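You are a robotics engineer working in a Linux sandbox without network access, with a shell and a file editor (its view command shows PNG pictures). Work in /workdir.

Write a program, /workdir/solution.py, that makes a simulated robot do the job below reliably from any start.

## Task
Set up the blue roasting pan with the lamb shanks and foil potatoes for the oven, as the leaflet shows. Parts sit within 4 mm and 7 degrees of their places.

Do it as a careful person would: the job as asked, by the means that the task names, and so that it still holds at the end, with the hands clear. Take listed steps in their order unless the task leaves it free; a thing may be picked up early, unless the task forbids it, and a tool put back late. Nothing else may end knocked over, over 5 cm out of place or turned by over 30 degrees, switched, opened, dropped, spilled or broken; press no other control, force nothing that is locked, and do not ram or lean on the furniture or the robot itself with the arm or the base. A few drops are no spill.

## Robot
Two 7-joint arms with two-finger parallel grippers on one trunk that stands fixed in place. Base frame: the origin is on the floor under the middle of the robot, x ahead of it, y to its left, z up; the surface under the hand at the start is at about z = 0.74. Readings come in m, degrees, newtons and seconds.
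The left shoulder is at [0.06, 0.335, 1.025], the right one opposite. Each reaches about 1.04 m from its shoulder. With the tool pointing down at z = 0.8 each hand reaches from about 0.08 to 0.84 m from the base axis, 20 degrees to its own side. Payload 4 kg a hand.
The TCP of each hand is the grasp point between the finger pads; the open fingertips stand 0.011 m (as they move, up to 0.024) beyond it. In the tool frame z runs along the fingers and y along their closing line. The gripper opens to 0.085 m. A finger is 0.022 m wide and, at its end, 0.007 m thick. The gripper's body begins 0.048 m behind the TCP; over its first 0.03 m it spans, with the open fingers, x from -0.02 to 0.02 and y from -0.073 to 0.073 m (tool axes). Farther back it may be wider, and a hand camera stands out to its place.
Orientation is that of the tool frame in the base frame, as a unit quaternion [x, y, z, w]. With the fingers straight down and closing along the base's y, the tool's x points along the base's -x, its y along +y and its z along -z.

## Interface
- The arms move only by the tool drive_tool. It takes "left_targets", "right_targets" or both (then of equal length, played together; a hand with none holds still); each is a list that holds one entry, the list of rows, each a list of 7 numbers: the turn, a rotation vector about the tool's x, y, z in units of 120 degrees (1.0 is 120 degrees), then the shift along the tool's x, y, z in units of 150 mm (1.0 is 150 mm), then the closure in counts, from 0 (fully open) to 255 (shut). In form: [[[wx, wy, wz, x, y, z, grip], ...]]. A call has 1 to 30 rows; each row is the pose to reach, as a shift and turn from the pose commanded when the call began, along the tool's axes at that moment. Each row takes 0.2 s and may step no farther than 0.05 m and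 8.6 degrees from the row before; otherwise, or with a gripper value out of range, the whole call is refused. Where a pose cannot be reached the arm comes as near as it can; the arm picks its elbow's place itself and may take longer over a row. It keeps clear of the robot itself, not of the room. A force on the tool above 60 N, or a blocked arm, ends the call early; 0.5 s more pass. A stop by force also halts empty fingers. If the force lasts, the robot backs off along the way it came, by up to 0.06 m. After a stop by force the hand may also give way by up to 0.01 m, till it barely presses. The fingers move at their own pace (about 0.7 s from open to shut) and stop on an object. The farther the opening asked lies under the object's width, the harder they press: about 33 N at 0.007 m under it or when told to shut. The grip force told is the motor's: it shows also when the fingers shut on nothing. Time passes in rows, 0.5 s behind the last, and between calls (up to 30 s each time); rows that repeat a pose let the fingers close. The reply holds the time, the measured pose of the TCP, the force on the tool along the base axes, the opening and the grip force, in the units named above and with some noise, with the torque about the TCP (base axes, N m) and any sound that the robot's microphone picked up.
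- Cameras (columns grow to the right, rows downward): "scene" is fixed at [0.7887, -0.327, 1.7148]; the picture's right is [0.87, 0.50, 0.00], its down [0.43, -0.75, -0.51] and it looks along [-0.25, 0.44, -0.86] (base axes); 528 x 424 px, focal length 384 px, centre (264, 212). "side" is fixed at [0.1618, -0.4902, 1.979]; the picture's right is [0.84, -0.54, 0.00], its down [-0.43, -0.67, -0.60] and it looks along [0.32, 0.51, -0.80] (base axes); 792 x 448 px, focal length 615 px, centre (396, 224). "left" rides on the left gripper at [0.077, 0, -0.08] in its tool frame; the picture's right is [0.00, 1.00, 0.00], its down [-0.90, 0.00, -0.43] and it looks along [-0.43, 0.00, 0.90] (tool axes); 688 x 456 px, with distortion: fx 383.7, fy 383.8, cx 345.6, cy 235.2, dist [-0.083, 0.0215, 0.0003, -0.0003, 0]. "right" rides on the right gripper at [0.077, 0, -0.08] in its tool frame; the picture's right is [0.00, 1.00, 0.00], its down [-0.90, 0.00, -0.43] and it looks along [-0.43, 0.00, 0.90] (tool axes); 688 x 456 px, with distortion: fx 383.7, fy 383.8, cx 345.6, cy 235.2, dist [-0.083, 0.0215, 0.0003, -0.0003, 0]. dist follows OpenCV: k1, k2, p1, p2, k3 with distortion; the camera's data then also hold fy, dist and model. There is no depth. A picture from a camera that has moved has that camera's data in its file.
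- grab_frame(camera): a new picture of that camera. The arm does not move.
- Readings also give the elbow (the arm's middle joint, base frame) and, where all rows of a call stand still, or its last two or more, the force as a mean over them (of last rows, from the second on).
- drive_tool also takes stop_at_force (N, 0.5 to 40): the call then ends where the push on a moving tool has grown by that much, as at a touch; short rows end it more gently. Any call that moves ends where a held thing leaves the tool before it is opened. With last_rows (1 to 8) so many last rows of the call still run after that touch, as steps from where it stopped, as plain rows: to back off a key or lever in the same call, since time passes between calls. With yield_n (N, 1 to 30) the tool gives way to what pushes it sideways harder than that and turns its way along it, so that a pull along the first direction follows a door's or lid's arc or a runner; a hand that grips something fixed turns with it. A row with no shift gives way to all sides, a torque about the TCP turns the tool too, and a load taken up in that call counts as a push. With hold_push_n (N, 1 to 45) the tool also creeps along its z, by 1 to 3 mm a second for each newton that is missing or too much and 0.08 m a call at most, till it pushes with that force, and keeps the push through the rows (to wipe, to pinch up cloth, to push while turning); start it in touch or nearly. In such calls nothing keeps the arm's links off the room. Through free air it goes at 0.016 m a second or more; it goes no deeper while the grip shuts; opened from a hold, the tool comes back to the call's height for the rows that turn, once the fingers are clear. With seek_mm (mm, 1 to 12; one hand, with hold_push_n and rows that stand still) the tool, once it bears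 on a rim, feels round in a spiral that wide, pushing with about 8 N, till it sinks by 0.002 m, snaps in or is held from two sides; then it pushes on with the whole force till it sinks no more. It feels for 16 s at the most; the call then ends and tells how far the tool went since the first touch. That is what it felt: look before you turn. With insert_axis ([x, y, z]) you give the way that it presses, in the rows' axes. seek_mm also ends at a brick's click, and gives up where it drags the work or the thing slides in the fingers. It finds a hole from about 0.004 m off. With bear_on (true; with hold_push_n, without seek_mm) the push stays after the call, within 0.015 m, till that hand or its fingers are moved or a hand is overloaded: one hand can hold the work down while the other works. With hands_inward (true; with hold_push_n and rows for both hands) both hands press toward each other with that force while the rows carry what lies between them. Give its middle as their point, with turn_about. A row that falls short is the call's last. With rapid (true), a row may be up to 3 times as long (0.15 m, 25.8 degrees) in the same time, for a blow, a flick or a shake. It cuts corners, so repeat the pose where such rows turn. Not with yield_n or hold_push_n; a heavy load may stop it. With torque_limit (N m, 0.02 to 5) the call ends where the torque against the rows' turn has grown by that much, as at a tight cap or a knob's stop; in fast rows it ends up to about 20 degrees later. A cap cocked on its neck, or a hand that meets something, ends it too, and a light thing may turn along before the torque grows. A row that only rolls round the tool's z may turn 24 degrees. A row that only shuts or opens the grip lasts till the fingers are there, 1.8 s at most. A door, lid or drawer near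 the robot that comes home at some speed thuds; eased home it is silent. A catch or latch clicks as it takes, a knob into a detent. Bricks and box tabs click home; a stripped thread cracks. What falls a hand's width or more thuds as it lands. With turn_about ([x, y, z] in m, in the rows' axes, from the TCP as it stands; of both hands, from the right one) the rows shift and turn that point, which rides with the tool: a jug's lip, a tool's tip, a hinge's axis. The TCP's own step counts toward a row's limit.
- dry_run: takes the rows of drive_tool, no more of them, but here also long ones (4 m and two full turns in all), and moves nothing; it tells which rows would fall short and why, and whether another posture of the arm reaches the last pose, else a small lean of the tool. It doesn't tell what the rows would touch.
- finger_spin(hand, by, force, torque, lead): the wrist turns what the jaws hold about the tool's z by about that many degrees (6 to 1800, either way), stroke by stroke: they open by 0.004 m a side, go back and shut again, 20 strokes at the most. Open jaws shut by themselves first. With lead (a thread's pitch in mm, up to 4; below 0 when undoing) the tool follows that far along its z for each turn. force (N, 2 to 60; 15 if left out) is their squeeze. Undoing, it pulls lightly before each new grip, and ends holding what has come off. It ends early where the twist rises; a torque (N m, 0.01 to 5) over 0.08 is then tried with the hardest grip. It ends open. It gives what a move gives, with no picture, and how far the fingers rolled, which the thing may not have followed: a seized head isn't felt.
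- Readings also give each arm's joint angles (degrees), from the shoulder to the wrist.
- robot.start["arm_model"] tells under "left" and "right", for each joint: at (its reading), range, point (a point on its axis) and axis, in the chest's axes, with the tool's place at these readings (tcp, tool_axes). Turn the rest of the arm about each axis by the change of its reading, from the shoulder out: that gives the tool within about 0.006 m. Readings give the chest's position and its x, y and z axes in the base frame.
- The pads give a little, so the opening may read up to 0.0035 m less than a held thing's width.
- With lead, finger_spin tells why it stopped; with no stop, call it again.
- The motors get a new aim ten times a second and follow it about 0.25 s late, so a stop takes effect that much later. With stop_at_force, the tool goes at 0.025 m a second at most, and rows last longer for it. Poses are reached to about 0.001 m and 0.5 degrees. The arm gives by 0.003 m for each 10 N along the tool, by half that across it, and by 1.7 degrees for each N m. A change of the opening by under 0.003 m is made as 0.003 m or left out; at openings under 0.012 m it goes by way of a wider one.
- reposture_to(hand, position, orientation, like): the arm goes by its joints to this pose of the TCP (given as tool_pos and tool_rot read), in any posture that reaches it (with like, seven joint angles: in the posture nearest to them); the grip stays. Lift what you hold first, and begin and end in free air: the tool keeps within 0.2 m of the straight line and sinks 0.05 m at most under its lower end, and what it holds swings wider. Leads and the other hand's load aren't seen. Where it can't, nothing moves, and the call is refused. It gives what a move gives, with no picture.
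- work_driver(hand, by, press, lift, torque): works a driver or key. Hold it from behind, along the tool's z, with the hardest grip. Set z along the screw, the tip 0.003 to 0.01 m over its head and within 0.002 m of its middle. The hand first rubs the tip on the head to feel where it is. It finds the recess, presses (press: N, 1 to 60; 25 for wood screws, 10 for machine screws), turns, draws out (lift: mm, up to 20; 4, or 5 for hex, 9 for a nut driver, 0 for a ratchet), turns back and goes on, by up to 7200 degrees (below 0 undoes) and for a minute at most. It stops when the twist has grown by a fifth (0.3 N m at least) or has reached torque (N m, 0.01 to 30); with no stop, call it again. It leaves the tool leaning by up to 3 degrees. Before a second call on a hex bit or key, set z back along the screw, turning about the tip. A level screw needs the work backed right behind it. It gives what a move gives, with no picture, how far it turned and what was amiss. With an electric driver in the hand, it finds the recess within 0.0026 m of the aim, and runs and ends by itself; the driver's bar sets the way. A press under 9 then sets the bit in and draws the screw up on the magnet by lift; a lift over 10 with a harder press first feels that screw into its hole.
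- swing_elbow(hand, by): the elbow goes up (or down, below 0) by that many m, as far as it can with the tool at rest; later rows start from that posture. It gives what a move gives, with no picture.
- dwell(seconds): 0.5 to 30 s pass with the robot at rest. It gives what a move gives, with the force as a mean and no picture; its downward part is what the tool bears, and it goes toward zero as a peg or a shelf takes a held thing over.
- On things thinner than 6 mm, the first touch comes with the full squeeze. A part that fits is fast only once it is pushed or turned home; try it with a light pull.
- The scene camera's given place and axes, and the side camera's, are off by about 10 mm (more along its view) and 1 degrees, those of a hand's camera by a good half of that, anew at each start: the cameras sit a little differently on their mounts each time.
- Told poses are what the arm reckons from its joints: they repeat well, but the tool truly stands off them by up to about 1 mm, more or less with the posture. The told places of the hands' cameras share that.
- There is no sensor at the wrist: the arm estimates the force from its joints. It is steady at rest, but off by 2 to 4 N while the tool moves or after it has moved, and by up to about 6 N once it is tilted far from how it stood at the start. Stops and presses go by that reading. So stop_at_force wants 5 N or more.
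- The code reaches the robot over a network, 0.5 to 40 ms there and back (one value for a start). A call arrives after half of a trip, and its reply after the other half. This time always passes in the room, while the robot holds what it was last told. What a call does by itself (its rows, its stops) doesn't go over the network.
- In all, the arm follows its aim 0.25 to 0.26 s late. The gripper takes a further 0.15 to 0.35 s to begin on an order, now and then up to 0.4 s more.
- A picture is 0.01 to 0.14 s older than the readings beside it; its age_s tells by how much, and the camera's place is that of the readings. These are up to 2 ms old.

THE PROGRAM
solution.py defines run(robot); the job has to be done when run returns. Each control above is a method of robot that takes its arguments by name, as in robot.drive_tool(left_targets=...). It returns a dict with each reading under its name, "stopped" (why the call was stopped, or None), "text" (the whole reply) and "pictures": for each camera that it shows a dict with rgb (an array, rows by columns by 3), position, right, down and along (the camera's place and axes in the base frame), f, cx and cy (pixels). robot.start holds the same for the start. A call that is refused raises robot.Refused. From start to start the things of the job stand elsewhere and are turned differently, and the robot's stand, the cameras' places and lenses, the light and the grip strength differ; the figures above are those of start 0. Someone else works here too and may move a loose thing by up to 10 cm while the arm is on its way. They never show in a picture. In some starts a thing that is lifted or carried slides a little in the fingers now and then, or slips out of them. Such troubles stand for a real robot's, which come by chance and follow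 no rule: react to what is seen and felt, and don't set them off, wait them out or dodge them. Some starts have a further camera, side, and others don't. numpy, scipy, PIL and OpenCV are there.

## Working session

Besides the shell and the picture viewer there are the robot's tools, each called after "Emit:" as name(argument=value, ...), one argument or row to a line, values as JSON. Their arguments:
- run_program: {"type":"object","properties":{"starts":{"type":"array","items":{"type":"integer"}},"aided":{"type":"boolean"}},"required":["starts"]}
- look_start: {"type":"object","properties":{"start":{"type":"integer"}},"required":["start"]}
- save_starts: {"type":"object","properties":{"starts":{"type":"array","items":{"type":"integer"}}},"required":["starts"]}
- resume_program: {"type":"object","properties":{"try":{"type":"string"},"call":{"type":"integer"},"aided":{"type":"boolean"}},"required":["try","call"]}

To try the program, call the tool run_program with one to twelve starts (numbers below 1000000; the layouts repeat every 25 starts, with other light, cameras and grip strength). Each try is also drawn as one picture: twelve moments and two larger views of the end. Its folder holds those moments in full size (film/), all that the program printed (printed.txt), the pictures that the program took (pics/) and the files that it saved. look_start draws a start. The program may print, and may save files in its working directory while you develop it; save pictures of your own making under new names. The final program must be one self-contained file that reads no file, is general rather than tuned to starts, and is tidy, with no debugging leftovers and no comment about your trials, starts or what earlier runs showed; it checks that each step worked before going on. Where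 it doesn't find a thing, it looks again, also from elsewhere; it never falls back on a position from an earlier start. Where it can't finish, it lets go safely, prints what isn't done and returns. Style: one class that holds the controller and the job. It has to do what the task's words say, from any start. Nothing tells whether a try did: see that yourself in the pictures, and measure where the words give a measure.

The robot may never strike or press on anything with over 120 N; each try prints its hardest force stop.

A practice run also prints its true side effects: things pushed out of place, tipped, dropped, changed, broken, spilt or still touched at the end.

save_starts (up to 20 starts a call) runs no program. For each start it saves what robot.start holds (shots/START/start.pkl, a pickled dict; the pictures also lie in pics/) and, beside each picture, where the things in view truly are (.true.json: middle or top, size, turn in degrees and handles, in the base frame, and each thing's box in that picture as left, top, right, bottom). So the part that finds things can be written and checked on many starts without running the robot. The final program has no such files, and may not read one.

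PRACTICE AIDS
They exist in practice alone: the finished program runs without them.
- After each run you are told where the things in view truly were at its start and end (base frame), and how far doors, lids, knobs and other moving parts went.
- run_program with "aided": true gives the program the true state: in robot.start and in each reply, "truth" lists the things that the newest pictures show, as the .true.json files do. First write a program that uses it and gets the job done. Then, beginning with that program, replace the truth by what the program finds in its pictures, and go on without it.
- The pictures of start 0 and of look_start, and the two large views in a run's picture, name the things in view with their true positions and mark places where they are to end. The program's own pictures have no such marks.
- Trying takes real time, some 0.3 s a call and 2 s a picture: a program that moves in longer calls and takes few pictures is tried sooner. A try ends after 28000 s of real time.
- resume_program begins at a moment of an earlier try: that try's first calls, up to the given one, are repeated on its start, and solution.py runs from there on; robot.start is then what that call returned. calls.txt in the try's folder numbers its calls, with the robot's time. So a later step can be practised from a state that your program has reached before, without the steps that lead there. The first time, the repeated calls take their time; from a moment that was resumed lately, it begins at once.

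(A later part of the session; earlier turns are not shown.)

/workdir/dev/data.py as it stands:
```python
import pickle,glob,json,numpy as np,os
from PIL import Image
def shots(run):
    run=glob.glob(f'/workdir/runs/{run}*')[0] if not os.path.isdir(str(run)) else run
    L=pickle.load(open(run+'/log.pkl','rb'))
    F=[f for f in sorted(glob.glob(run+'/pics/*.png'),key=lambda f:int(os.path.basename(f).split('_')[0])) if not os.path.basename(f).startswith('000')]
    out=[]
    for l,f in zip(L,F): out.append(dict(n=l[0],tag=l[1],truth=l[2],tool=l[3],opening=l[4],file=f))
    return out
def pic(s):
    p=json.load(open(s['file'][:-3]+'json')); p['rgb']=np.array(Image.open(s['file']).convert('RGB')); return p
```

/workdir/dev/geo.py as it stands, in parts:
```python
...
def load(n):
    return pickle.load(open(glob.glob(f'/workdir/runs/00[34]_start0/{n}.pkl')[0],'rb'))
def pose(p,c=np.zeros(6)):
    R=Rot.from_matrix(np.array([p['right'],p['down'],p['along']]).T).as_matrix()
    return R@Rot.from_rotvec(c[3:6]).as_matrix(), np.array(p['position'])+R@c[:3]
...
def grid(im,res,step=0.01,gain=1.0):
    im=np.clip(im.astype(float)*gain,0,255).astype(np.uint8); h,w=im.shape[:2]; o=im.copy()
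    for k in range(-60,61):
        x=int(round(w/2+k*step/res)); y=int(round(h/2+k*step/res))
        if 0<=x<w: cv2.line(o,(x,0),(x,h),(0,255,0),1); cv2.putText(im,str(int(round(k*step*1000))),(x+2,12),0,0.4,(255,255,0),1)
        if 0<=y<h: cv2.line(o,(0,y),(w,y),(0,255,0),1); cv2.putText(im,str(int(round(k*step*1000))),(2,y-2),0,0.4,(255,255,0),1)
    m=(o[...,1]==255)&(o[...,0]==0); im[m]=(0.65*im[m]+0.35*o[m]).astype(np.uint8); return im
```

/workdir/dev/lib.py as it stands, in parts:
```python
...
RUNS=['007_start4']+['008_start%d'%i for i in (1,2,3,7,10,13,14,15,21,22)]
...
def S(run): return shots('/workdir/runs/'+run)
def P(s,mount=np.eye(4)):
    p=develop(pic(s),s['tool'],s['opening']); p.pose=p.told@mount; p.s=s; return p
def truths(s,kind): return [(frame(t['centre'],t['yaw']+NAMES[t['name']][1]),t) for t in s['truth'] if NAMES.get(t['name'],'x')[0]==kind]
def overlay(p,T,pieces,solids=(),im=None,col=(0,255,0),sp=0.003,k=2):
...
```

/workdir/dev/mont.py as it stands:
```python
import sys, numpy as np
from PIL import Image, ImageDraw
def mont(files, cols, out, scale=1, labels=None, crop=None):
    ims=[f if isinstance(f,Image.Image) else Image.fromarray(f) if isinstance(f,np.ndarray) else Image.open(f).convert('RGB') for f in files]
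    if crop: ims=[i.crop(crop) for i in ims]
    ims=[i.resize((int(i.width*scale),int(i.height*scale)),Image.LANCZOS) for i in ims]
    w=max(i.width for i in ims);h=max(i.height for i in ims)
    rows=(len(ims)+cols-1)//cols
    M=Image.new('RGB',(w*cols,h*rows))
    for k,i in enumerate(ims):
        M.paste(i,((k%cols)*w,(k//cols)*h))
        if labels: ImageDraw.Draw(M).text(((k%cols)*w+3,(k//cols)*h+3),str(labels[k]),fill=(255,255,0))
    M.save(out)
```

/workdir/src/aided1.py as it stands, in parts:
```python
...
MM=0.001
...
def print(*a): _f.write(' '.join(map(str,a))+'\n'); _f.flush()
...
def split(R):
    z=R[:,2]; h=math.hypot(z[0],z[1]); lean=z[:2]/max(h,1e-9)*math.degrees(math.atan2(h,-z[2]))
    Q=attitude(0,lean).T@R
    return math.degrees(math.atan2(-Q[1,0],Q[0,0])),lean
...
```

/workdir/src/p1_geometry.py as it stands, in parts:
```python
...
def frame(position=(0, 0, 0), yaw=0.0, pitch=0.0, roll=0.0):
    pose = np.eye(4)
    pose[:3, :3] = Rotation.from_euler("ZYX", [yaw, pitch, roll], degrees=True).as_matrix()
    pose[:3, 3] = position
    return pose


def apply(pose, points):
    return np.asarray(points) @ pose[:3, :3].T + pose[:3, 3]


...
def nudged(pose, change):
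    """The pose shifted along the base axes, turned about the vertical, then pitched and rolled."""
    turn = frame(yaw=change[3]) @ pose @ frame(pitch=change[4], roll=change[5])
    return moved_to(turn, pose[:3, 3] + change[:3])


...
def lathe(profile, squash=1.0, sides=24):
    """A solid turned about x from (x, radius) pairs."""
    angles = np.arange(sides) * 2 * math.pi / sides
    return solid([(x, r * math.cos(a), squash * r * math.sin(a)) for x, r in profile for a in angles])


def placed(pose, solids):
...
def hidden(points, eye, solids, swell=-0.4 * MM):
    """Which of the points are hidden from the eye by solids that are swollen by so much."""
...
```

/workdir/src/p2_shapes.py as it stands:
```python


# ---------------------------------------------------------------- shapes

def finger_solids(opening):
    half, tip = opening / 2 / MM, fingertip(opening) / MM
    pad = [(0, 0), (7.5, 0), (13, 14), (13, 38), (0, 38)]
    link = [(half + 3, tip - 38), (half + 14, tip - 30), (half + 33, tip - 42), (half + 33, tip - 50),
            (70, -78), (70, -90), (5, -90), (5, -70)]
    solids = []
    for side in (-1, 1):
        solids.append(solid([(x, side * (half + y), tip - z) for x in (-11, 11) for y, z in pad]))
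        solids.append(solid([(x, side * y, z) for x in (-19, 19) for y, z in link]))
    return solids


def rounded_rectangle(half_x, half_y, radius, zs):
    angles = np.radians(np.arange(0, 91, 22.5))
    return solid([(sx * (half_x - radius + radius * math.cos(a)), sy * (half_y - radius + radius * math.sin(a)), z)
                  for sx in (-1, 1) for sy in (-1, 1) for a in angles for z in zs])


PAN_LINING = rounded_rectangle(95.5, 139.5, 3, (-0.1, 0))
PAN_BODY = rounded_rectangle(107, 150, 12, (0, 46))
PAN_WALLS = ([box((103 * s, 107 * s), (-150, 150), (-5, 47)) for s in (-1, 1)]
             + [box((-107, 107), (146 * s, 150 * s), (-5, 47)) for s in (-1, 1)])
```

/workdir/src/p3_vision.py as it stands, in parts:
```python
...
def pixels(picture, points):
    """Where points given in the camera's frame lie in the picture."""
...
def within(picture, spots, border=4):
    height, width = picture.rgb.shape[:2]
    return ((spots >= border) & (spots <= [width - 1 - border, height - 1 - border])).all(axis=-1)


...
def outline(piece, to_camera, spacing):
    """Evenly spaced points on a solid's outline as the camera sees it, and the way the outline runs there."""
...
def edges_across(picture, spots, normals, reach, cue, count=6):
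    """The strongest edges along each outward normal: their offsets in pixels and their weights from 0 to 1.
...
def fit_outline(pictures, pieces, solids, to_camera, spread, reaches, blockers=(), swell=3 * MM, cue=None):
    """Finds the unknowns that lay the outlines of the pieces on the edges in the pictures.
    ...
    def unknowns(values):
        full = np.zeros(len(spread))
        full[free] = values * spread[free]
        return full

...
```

View /workdir/view/a.png

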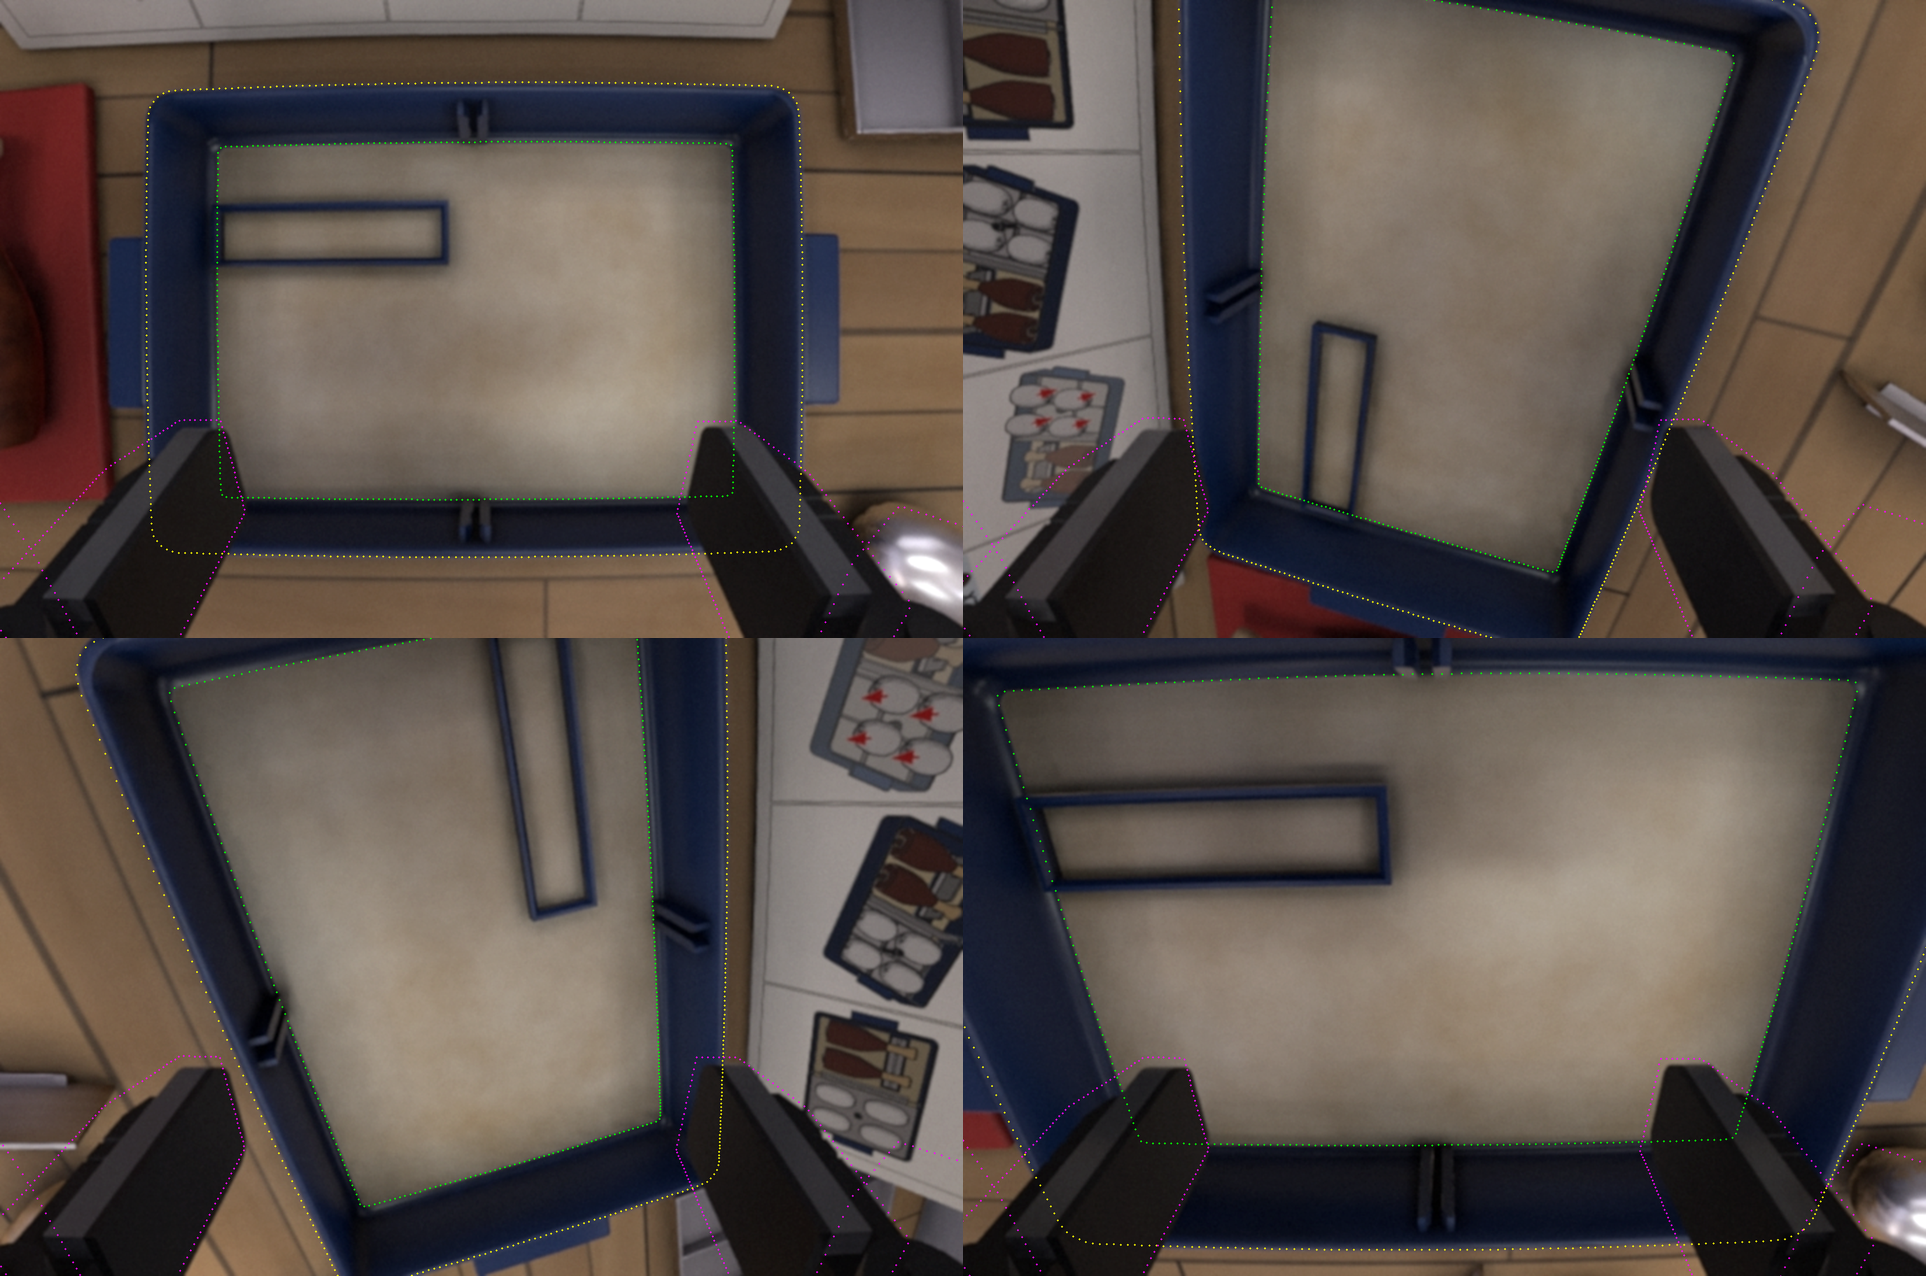

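```bash
cd /workdir; cat >> src/p2_shapes.py <<'E'


def lid(xs, ys, z):
    return box(xs, ys, (z - 0.1, z))


TEETH = ((-58, -44), (-22, 22), (44, 58))
POTATO = lathe([(40 * math.cos(a), 0.1 + 26 * math.sin(a) ** 0.85) for a in np.linspace(0, math.pi, 17)], 24 / 26)
MEAT = lathe([(-79, 8), (-77, 18), (-70, 25), (-58, 28.5), (-45, 29), (-32, 28.3), (-16, 25.5), (0, 21), (15, 15.5), (29, 10)])
BONE = [lathe([(29, 8.5), (55, 8.5)]), lathe([(55, 8.5), (68, 13), (76, 13), (80, 9)])]
KNOB = placed(frame(pitch=-90), [lathe([(20, 8.7), (28, 8.7)]), lathe([(-24, 5), (20, 5)])])
KINDS = {
    "divider": Record(
        solids=[box((-101, 101), (-1.5, 1.5), (-22, 22)), box((-80, 80), (-8, 8), (-22, -19))],
        edges=[lid((-101, 101), (-1.5, 1.5), 22), lid((-80, 80), (-8, 8), -19)]),
    "rest": Record(
        solids=[box((-58, 58), (-12, 12), (-21, -18)), box((-58, 58), (-1.5, 1.5), (-21, -3))]
        + [box(xs, (-1.5, 1.5), (-3, 21)) for xs in TEETH],
        edges=[lid((-58, 58), (-12, 12), -18)] + [lid(xs, (-1.5, 1.5), 21) for xs in TEETH]),
    "rack": Record(
        solids=[box((-97, 97), (-67, 67), (-28, -16))] + KNOB,
        edges=[lid((-97, 97), (-67, 67), -16), KNOB[0]]),
    "shank": Record(solids=[MEAT] + BONE, edges=[MEAT] + BONE),
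    "potato": Record(solids=[POTATO], edges=[POTATO]),
}
E
cd dev; cat > t_v2.py <<'E'
from lib import *
cal=pickle.load(open('cal.pkl','rb'))
kind=sys.argv[1]; ims=[]
for run,tag,k in [a.split(':') for a in sys.argv[2:]]:
    run='008_start'+run; m,pan,_=cal[run]; s=[s for s in S(run) if s['tag']==tag+' '+kind][int(k)]; p=P(s,m)
    T=min((T for T,t in truths(s,kind)),key=lambda T:norm(pixels(p,apply(inverse(p.pose),T[None,:3,3]))-[345,260]))
    if tag!='above':
        r=fit_outline([p],KINDS[kind].edges,KINDS[kind].solids,lambda u,p:inverse(p.pose)@nudged(T,u),[.001,.001,0,.5,0,0],(4,)); T=nudged(T,r.unknowns); print(r.unknowns[:3]*1000,r.match)
    im=overlay(p,T,KINDS[kind].edges,KINDS[kind].solids,k=3,sp=0.004); c=(pixels(p,apply(inverse(p.pose),T[None,:3,3]))[0]*3).astype(int)
    w,h=(240,500) if kind!='rack' else (450,480); h=300 if kind=='potato' else h
    im=np.pad(im,((600,600),(600,600),(0,0))); ims.append(im[c[1]+600-h-(100 if tag=='hover' and kind!='potato' else 0):c[1]+600+h-(100 if tag=='hover' and kind!='potato' else 0),c[0]+600-w:c[0]+600+w])
mont(ims,4 if kind!='rack' else 2,'../view/a.png',1 if kind!='rack' else 0.9)
E
python3 t_v2.py shank 3:look:1 3:hover:1 15:hover:0 21:hover:0; cp ../view/a.png ../view/b.png;  python3 t_v2.py potato 3:look:1 3:hover:1 15:look:0 21:hover:0 3:check:0 3:check:3 13:look:1 13:check:2
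```

```text
[0.36 0.77 0.  ] 0.543954610824585
[0.79 1.03 0.  ] 0.47938215732574463
[ 1.14 -0.04  0.  ] 0.4182978868484497
[0.15 0.11 0.  ] 0.36035245656967163
[ 0.1  -0.21  0.  ] 0.3876444101333618
[-0.33  0.74  0.  ] 0.4820866584777832
[0.25 0.18 0.  ] 0.5289627313613892
[ 1.   -0.01  0.  ] 0.4705144166946411
[0.15 0.3  0.  ] 0.8094481825828552
[-0.17  0.27  0.  ] 0.6895721554756165
[-0.27 -0.64  0.  ] 0.43917468190193176
[ 0.79 -0.09  0.  ] 0.6503794193267822
```

View /workdir/view/b.png

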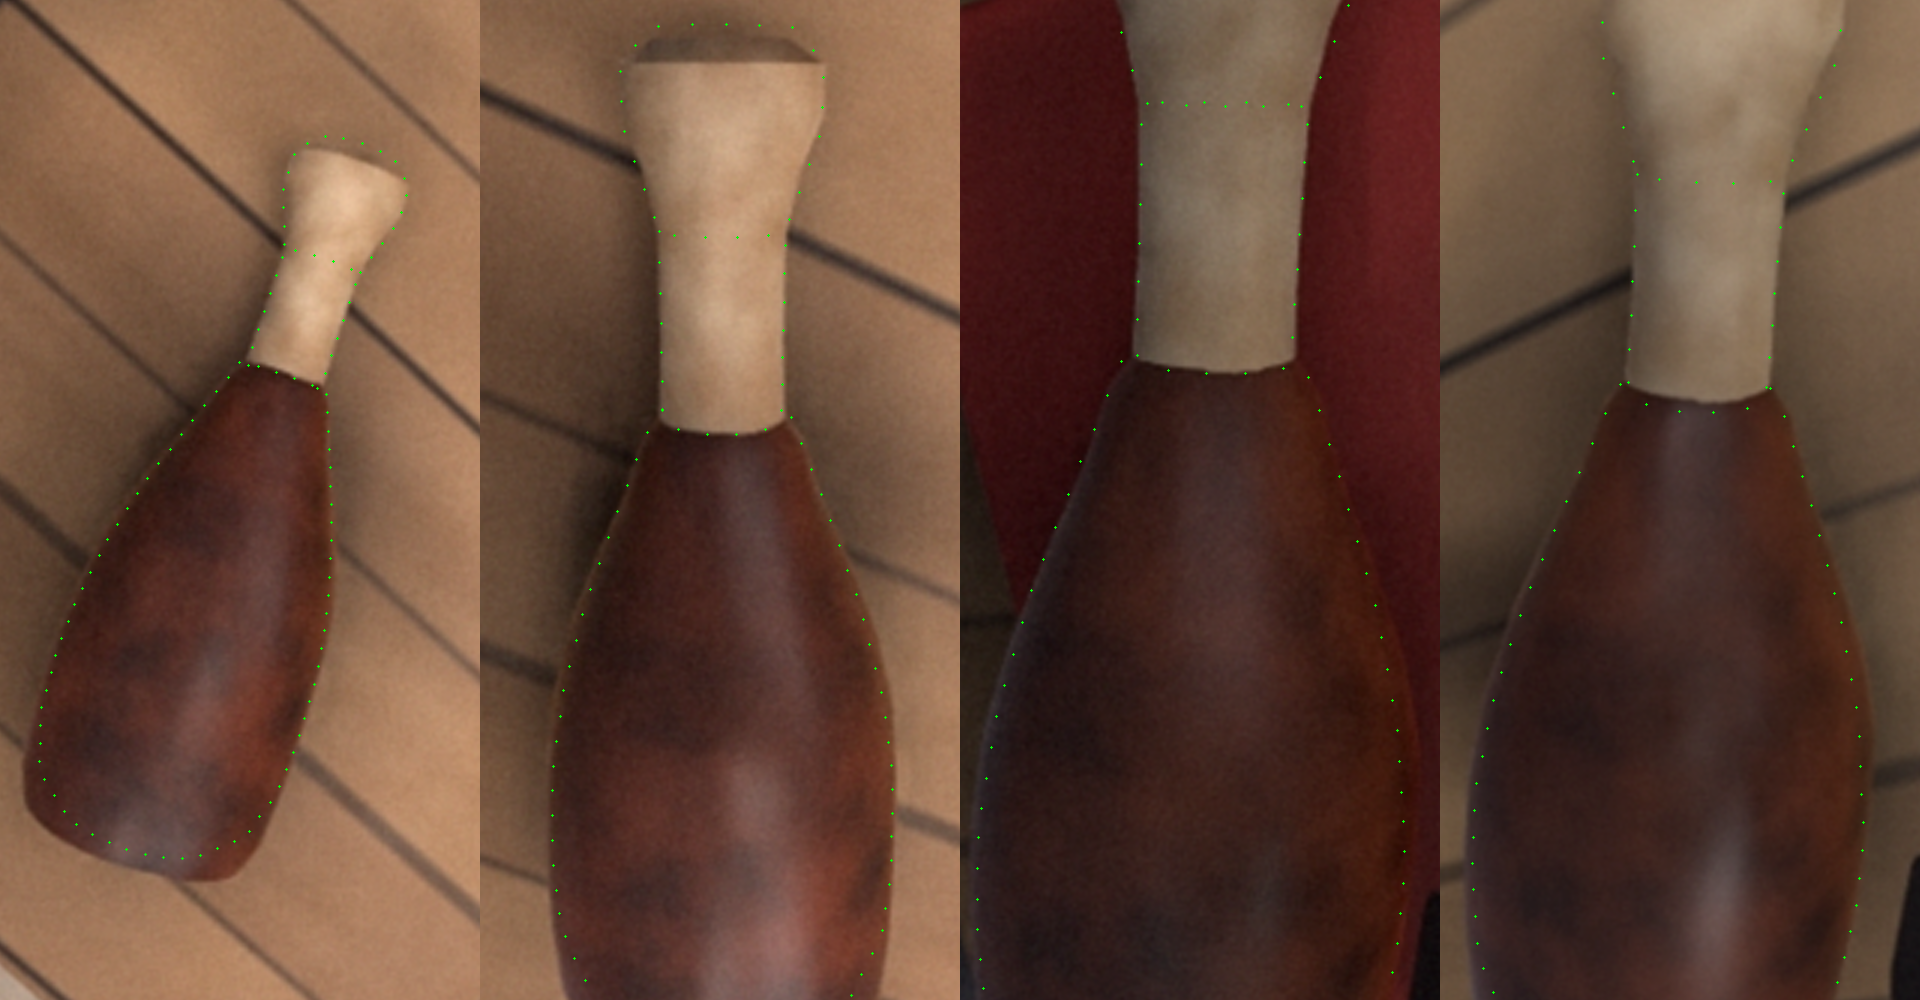

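View /workdir/view/a.png

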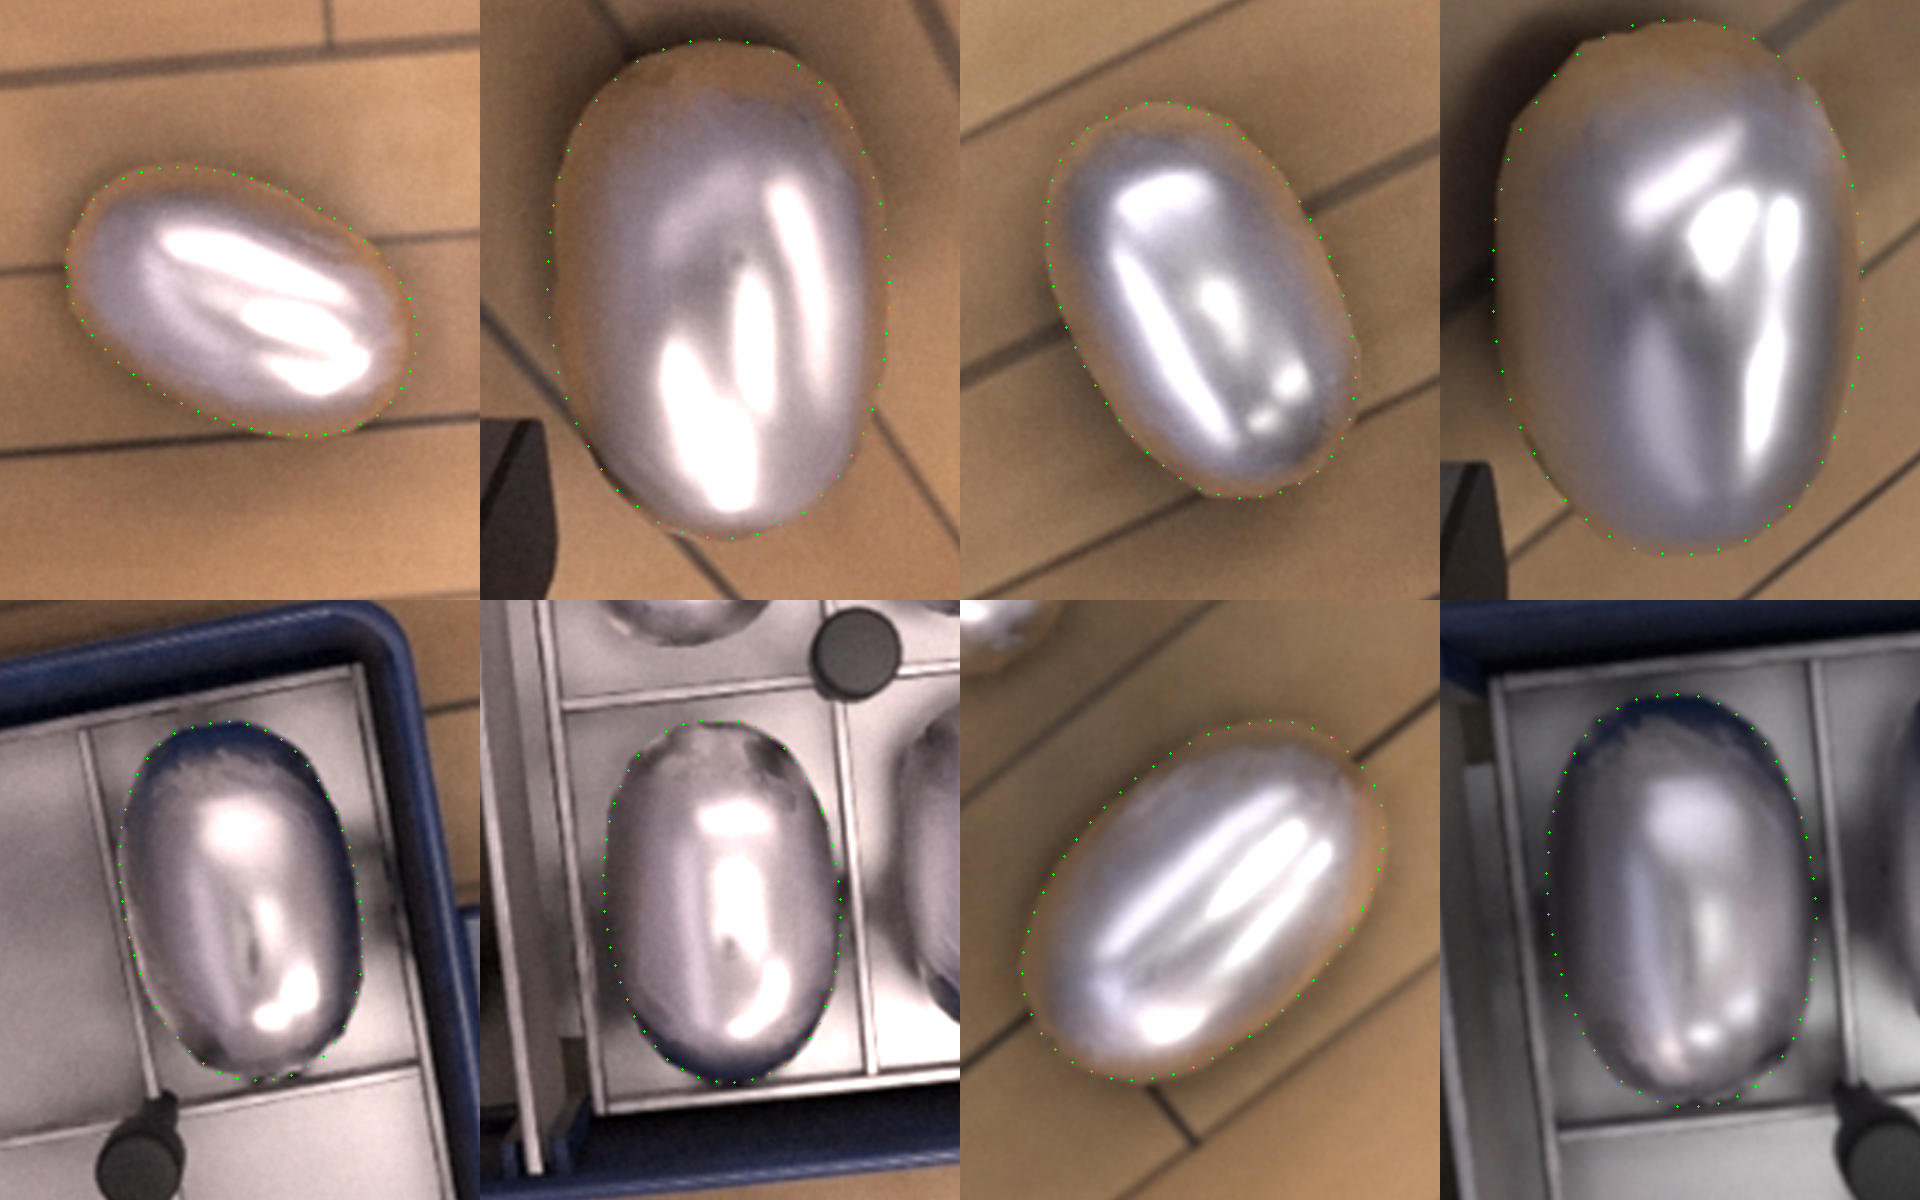

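```bash
cd /workdir; python3 - <<'E'
s=open('src/p2_shapes.py').read()
a=s.index('MEAT = '); b=s.index('KNOB = ')
s=s[:a]+'''MEAT = lathe([(-82, 12), (-80, 23), (-72, 26.5), (-58, 29), (-45, 29.7), (-30, 29), (-16, 26.3), (0, 21.5), (15, 16), (29, 10.3)])
BONE = [lathe([(22, 8.5), (62, 8.5)]), lathe([(48, 6), (68, 13), (75, 13), (77.5, 9)])]
'''+s[b:]
open('src/p2_shapes.py','w').write(s)
E
cd dev; cat > t_prof.py <<'E'
from lib import *
cal=pickle.load(open('cal.pkl','rb')); kind=sys.argv[1]; K=KINDS[kind]; D=[]; U=[]
for run in RUNS:
    m=cal[run][0]
    for s in S(run):
        if s['tag'] not in('look '+kind,'hover '+kind,'check '+kind): continue
        p=P(s,m)
        for T,t in truths(s,kind):
            if t['tilt']>3 or norm(pixels(p,apply(inverse(p.pose),T[None,:3,3]))-[345,240])>150: continue
            r=fit_outline([p],K.edges,K.solids,lambda u,p:inverse(p.pose)@nudged(T,u),[.001,.001,0,.5,0,0],(4,4)); T2=nudged(T,r.unknowns); U.append([*(inverse(T)@T2)[:2,3]*1000,r.match])
            V=inverse(p.pose)@T2
            for k,pc in enumerate(K.edges):
                pts,runs=outline(pc,V,0.002); ok=~hidden(pts,inverse(V)[:3,3],K.solids)&~hidden(apply(T2,pts),p.pose[:3,3],p.fingers,0.003); sp=pixels(p,apply(V,pts)); ok&=within(p,sp)
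                if not ok.any(): continue
                pts,runs,sp=pts[ok],runs[ok],sp[ok]; al=pixels(p,apply(V,pts+runs*MM))-sp; n=al[:,::-1]*[1,-1]/norm(al,axis=1,keepdims=True)
                o,w=edges_across(p,sp,n,8,None); sc=apply(V,pts)[:,2]/383.7*1000
                D+=[(k,*(q*1000),oo*c,ww) for q,oo,ww,c in zip(pts,o[:,0],w[:,0],sc)]
D=np.array(D); U=np.array(U); print(len(U),U.mean(0),U.std(0)); np.save('prof.npy',D)
import matplotlib; matplotlib.use('Agg'); import matplotlib.pyplot as plt
plt.figure(figsize=(16,7)); D=D[D[:,5]>0.4]; plt.scatter(D[:,1]+np.random.randn(len(D))*.3,D[:,4],s=1,c=D[:,0]); plt.grid(); plt.ylim(-4,4); plt.savefig('../view/a.png')
E
python3 t_prof.py shank 2>&1 | tail -3; python3 - <<'E'
import numpy as np
D=np.load('/workdir/dev/prof.npy'); D=D[D[:,5]>0.4]
for k in range(3):
    d=D[D[:,0]==k]
    for a in range(-84,84,4):
        e=d[(d[:,1]>=a)&(d[:,1]<a+4)]
        if len(e)>30: print(k,a,len(e),np.percentile(e[:,4],[25,50,75]).round(1),'r',np.hypot(e[:,2],e[:,3]).mean().round(1))
E
```

```text
    import matplotlib; matplotlib.use('Agg'); import matplotlib.pyplot as plt
    ^^^^^^^^^^^^^^^^^
ModuleNotFoundError: No module named 'matplotlib'
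0 -80 1814 [-0.7 -0.   1.1] r 23.0
0 -76 402 [1.2 1.7 2.3] r 25.9
0 -72 258 [1.1 1.7 2.1] r 26.9
0 -68 253 [0.9 1.4 1.9] r 27.6
0 -64 257 [0.5 1.  1.5] r 28.3
0 -60 299 [0.  0.6 1. ] r 28.9
0 -56 260 [-0.1  0.4  0.7] r 29.2
0 -52 254 [-0.3  0.1  0.5] r 29.4
0 -48 297 [-0.6 -0.2  0.2] r 29.6
0 -44 268 [-0.8 -0.3  0.1] r 29.6
0 -40 269 [-0.6 -0.2  0.2] r 29.4
0 -36 255 [-0.7 -0.2  0.1] r 29.2
0 -32 345 [-0.6 -0.2  0.2] r 28.9
0 -28 283 [-0.5  0.1  0.5] r 28.2
0 -24 266 [-0.3  0.3  0.8] r 27.5
0 -20 285 [-0.1  0.5  0.9] r 26.7
0 -16 302 [-0.   0.5  1. ] r 25.7
0 -12 300 [-0.   0.5  1. ] r 24.5
0 -8 294 [-0.2  0.4  0.9] r 23.3
0 -4 296 [-0.6  0.   0.8] r 22.1
0 0 317 [-0.7 -0.2  0.5] r 20.8
0 4 316 [-1.  -0.4  0.4] r 19.2
0 8 295 [-1.2 -0.6 -0.1] r 17.8
0 12 299 [-1.3 -0.9 -0.4] r 16.3
0 16 308 [-1.3 -0.9 -0.4] r 14.8
0 20 308 [-1.  -0.6 -0.2] r 13.2
0 24 319 [-0.9 -0.4  0.1] r 11.6
0 28 636 [-0.2  0.1  0.7] r 10.3
1 28 257 [0.3 0.5 0.7] r 8.5
1 32 295 [0.2 0.3 0.5] r 8.5
1 36 299 [-0.   0.1  0.3] r 8.5
1 40 295 [-0.1  0.1  0.2] r 8.5
1 44 295 [-0.   0.1  0.3] r 8.5
1 48 296 [-0.1  0.1  0.3] r 8.5
1 52 300 [0.  0.2 0.4] r 8.5
2 52 168 [0.1 0.3 0.5] r 8.5
2 56 311 [-0.5 -0.2  0. ] r 9.5
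2 60 320 [-1.1 -0.8 -0.5] r 10.9
2 64 301 [-1.2 -0.9 -0.4] r 12.3
2 68 281 [-0.7 -0.1  0.2] r 13.0
2 72 463 [-0.1  0.2  0.5] r 12.8
2 76 713 [-0.5 -0.   0.6] r 9.2
```

```bash
cd /workdir; python3 - <<'E'
s=open('src/p2_shapes.py').read()
a=s.index('MEAT = '); b=s.index('KNOB = ')
s=s[:a]+'''MEAT = lathe([(-81.5, 12), (-80, 23), (-76, 27), (-68, 29), (-55, 29.6), (-32, 29), (-15, 26.5), (0, 21.3), (29, 9.8)])
BONE = [lathe([(22, 8.6), (64, 8.6)]), lathe([(50, 6), (71, 13.2), (75, 13.2), (77.5, 9)])]
'''+s[b:]
open('src/p2_shapes.py','w').write(s)
E
cd dev; python3 - <<'E'
s=open('t_prof.py').read(); s=s[:s.index('import matplotlib')]+'''
D=D[D[:,5]>0.4]
for k in range(len(K.edges)):
    d=D[D[:,0]==k]; print(k,[(a,float(np.median(e[:,4]).round(1))) for a in range(-104,104,8) for e in [d[(d[:,1]>=a)&(d[:,1]<a+8)]] if len(e)>30])
'''
open('t_prof.py','w').write(s)
E
for k in shank potato divider rest rack; do python3 t_prof.py $k; done;  python3 t_v2.py divider 3:look:0 3:hover:0 13:hover:0 3:check:0 >/dev/null; cp ../view/a.png ../view/b.png;  python3 t_v2.py rest 3:look:0 3:hover:0 13:hover:0 3:check:0 > /dev/null; cp ../view/a.png ../view/c.png; python3 t_v2.py rack 3:look:0 3:hover:0 13:look:0 3:check:0 >/dev/null; python3 -c "
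from mont import mont
mont(['../view/b.png','../view/c.png'],1,'../view/b.png',0.9)"
```

```text
74 [0.69 0.18 0.7 ] [0.66 0.6  0.06]
0 [(-80, -0.2), (-72, 0.0), (-64, 0.0), (-56, 0.0), (-48, -0.1), (-40, -0.2), (-32, -0.0), (-24, 0.2), (-16, 0.1), (-8, 0.2), (0, -0.1), (8, -0.4), (16, -0.2), (24, 0.2)]
1 [(24, 0.4), (32, 0.1), (40, -0.0), (48, 0.0), (56, 0.5)]
2 [(56, 0.2), (64, -0.0), (72, -0.0)]
176 [-0.   -0.07  0.57] [0.68 0.57 0.15]
0 [(-40, -0.3), (-32, 0.2), (-24, 0.2), (-16, -0.3), (-8, -0.5), (0, -0.5), (8, -0.2), (16, 0.2), (24, 0.0), (32, -0.3)]
37 [ 0.07 -0.24  0.81] [0.44 0.6  0.03]
0 [(-104, -0.2), (-96, -0.5), (-88, -0.5), (-80, -0.5), (-72, -0.5), (-64, -0.5), (-56, -0.3), (-48, -0.4), (-40, -0.4), (-32, -0.4), (-24, -0.4), (-16, -0.5), (-8, -0.5), (0, -0.5), (8, -0.4), (16, -0.4), (24, -0.4), (32, -0.4), (40, -0.4), (48, -0.4), (56, -0.5), (64, -0.6), (72, -0.4), (80, -0.4), (88, -0.4), (96, -0.2)]
1 [(-80, -0.2), (-72, -0.2), (-64, -0.2), (-56, -0.2), (-48, -0.2), (-40, -0.2), (-32, -0.2), (-24, -0.2), (-16, -0.2), (-8, -0.2), (0, -0.2), (8, -0.2), (16, -0.2), (24, -0.2), (32, -0.2), (40, -0.2), (48, -0.2), (56, -0.2), (64, -0.2), (72, -0.2), (80, -0.0)]
36 [0.04 0.08 0.77] [0.51 0.59 0.06]
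0 [(-64, 0.6), (-56, 0.4), (-48, 0.4), (-40, 0.4), (-32, 0.4), (-24, 0.4), (-16, 0.4), (-8, 0.4), (0, 0.4), (8, 0.4), (16, 0.4), (24, 0.4), (32, 0.4), (40, 0.4), (48, 0.4), (56, 0.8)]
1 [(-64, -0.2), (-56, -0.2), (-48, -0.8)]
2 [(-24, -0.4), (-16, -0.4), (-8, -0.3), (0, -0.3), (8, -0.2), (16, -0.2)]
3 [(40, -0.5), (48, -0.2), (56, -0.1)]
35 [-0.02  0.14  0.88] [0.54 0.56 0.13]
0 [(-104, 0.2), (-96, 0.1), (-88, 0.1), (-80, 0.1), (-72, 0.1), (-64, 0.1), (-56, 0.1), (-48, 0.0), (-40, 0.0), (-32, 0.0), (-24, 0.0), (-16, 0.0), (-8, 0.0), (0, 0.0), (8, 0.0), (16, 0.0), (24, 0.0), (32, 0.1), (40, 0.1), (48, 0.1), (56, 0.1), (64, 0.1), (72, 0.1), (80, 0.1), (88, 0.1), (96, 0.2)]
1 [(-16, 0.2), (-8, 0.2), (0, 0.0), (8, -0.0)]
```

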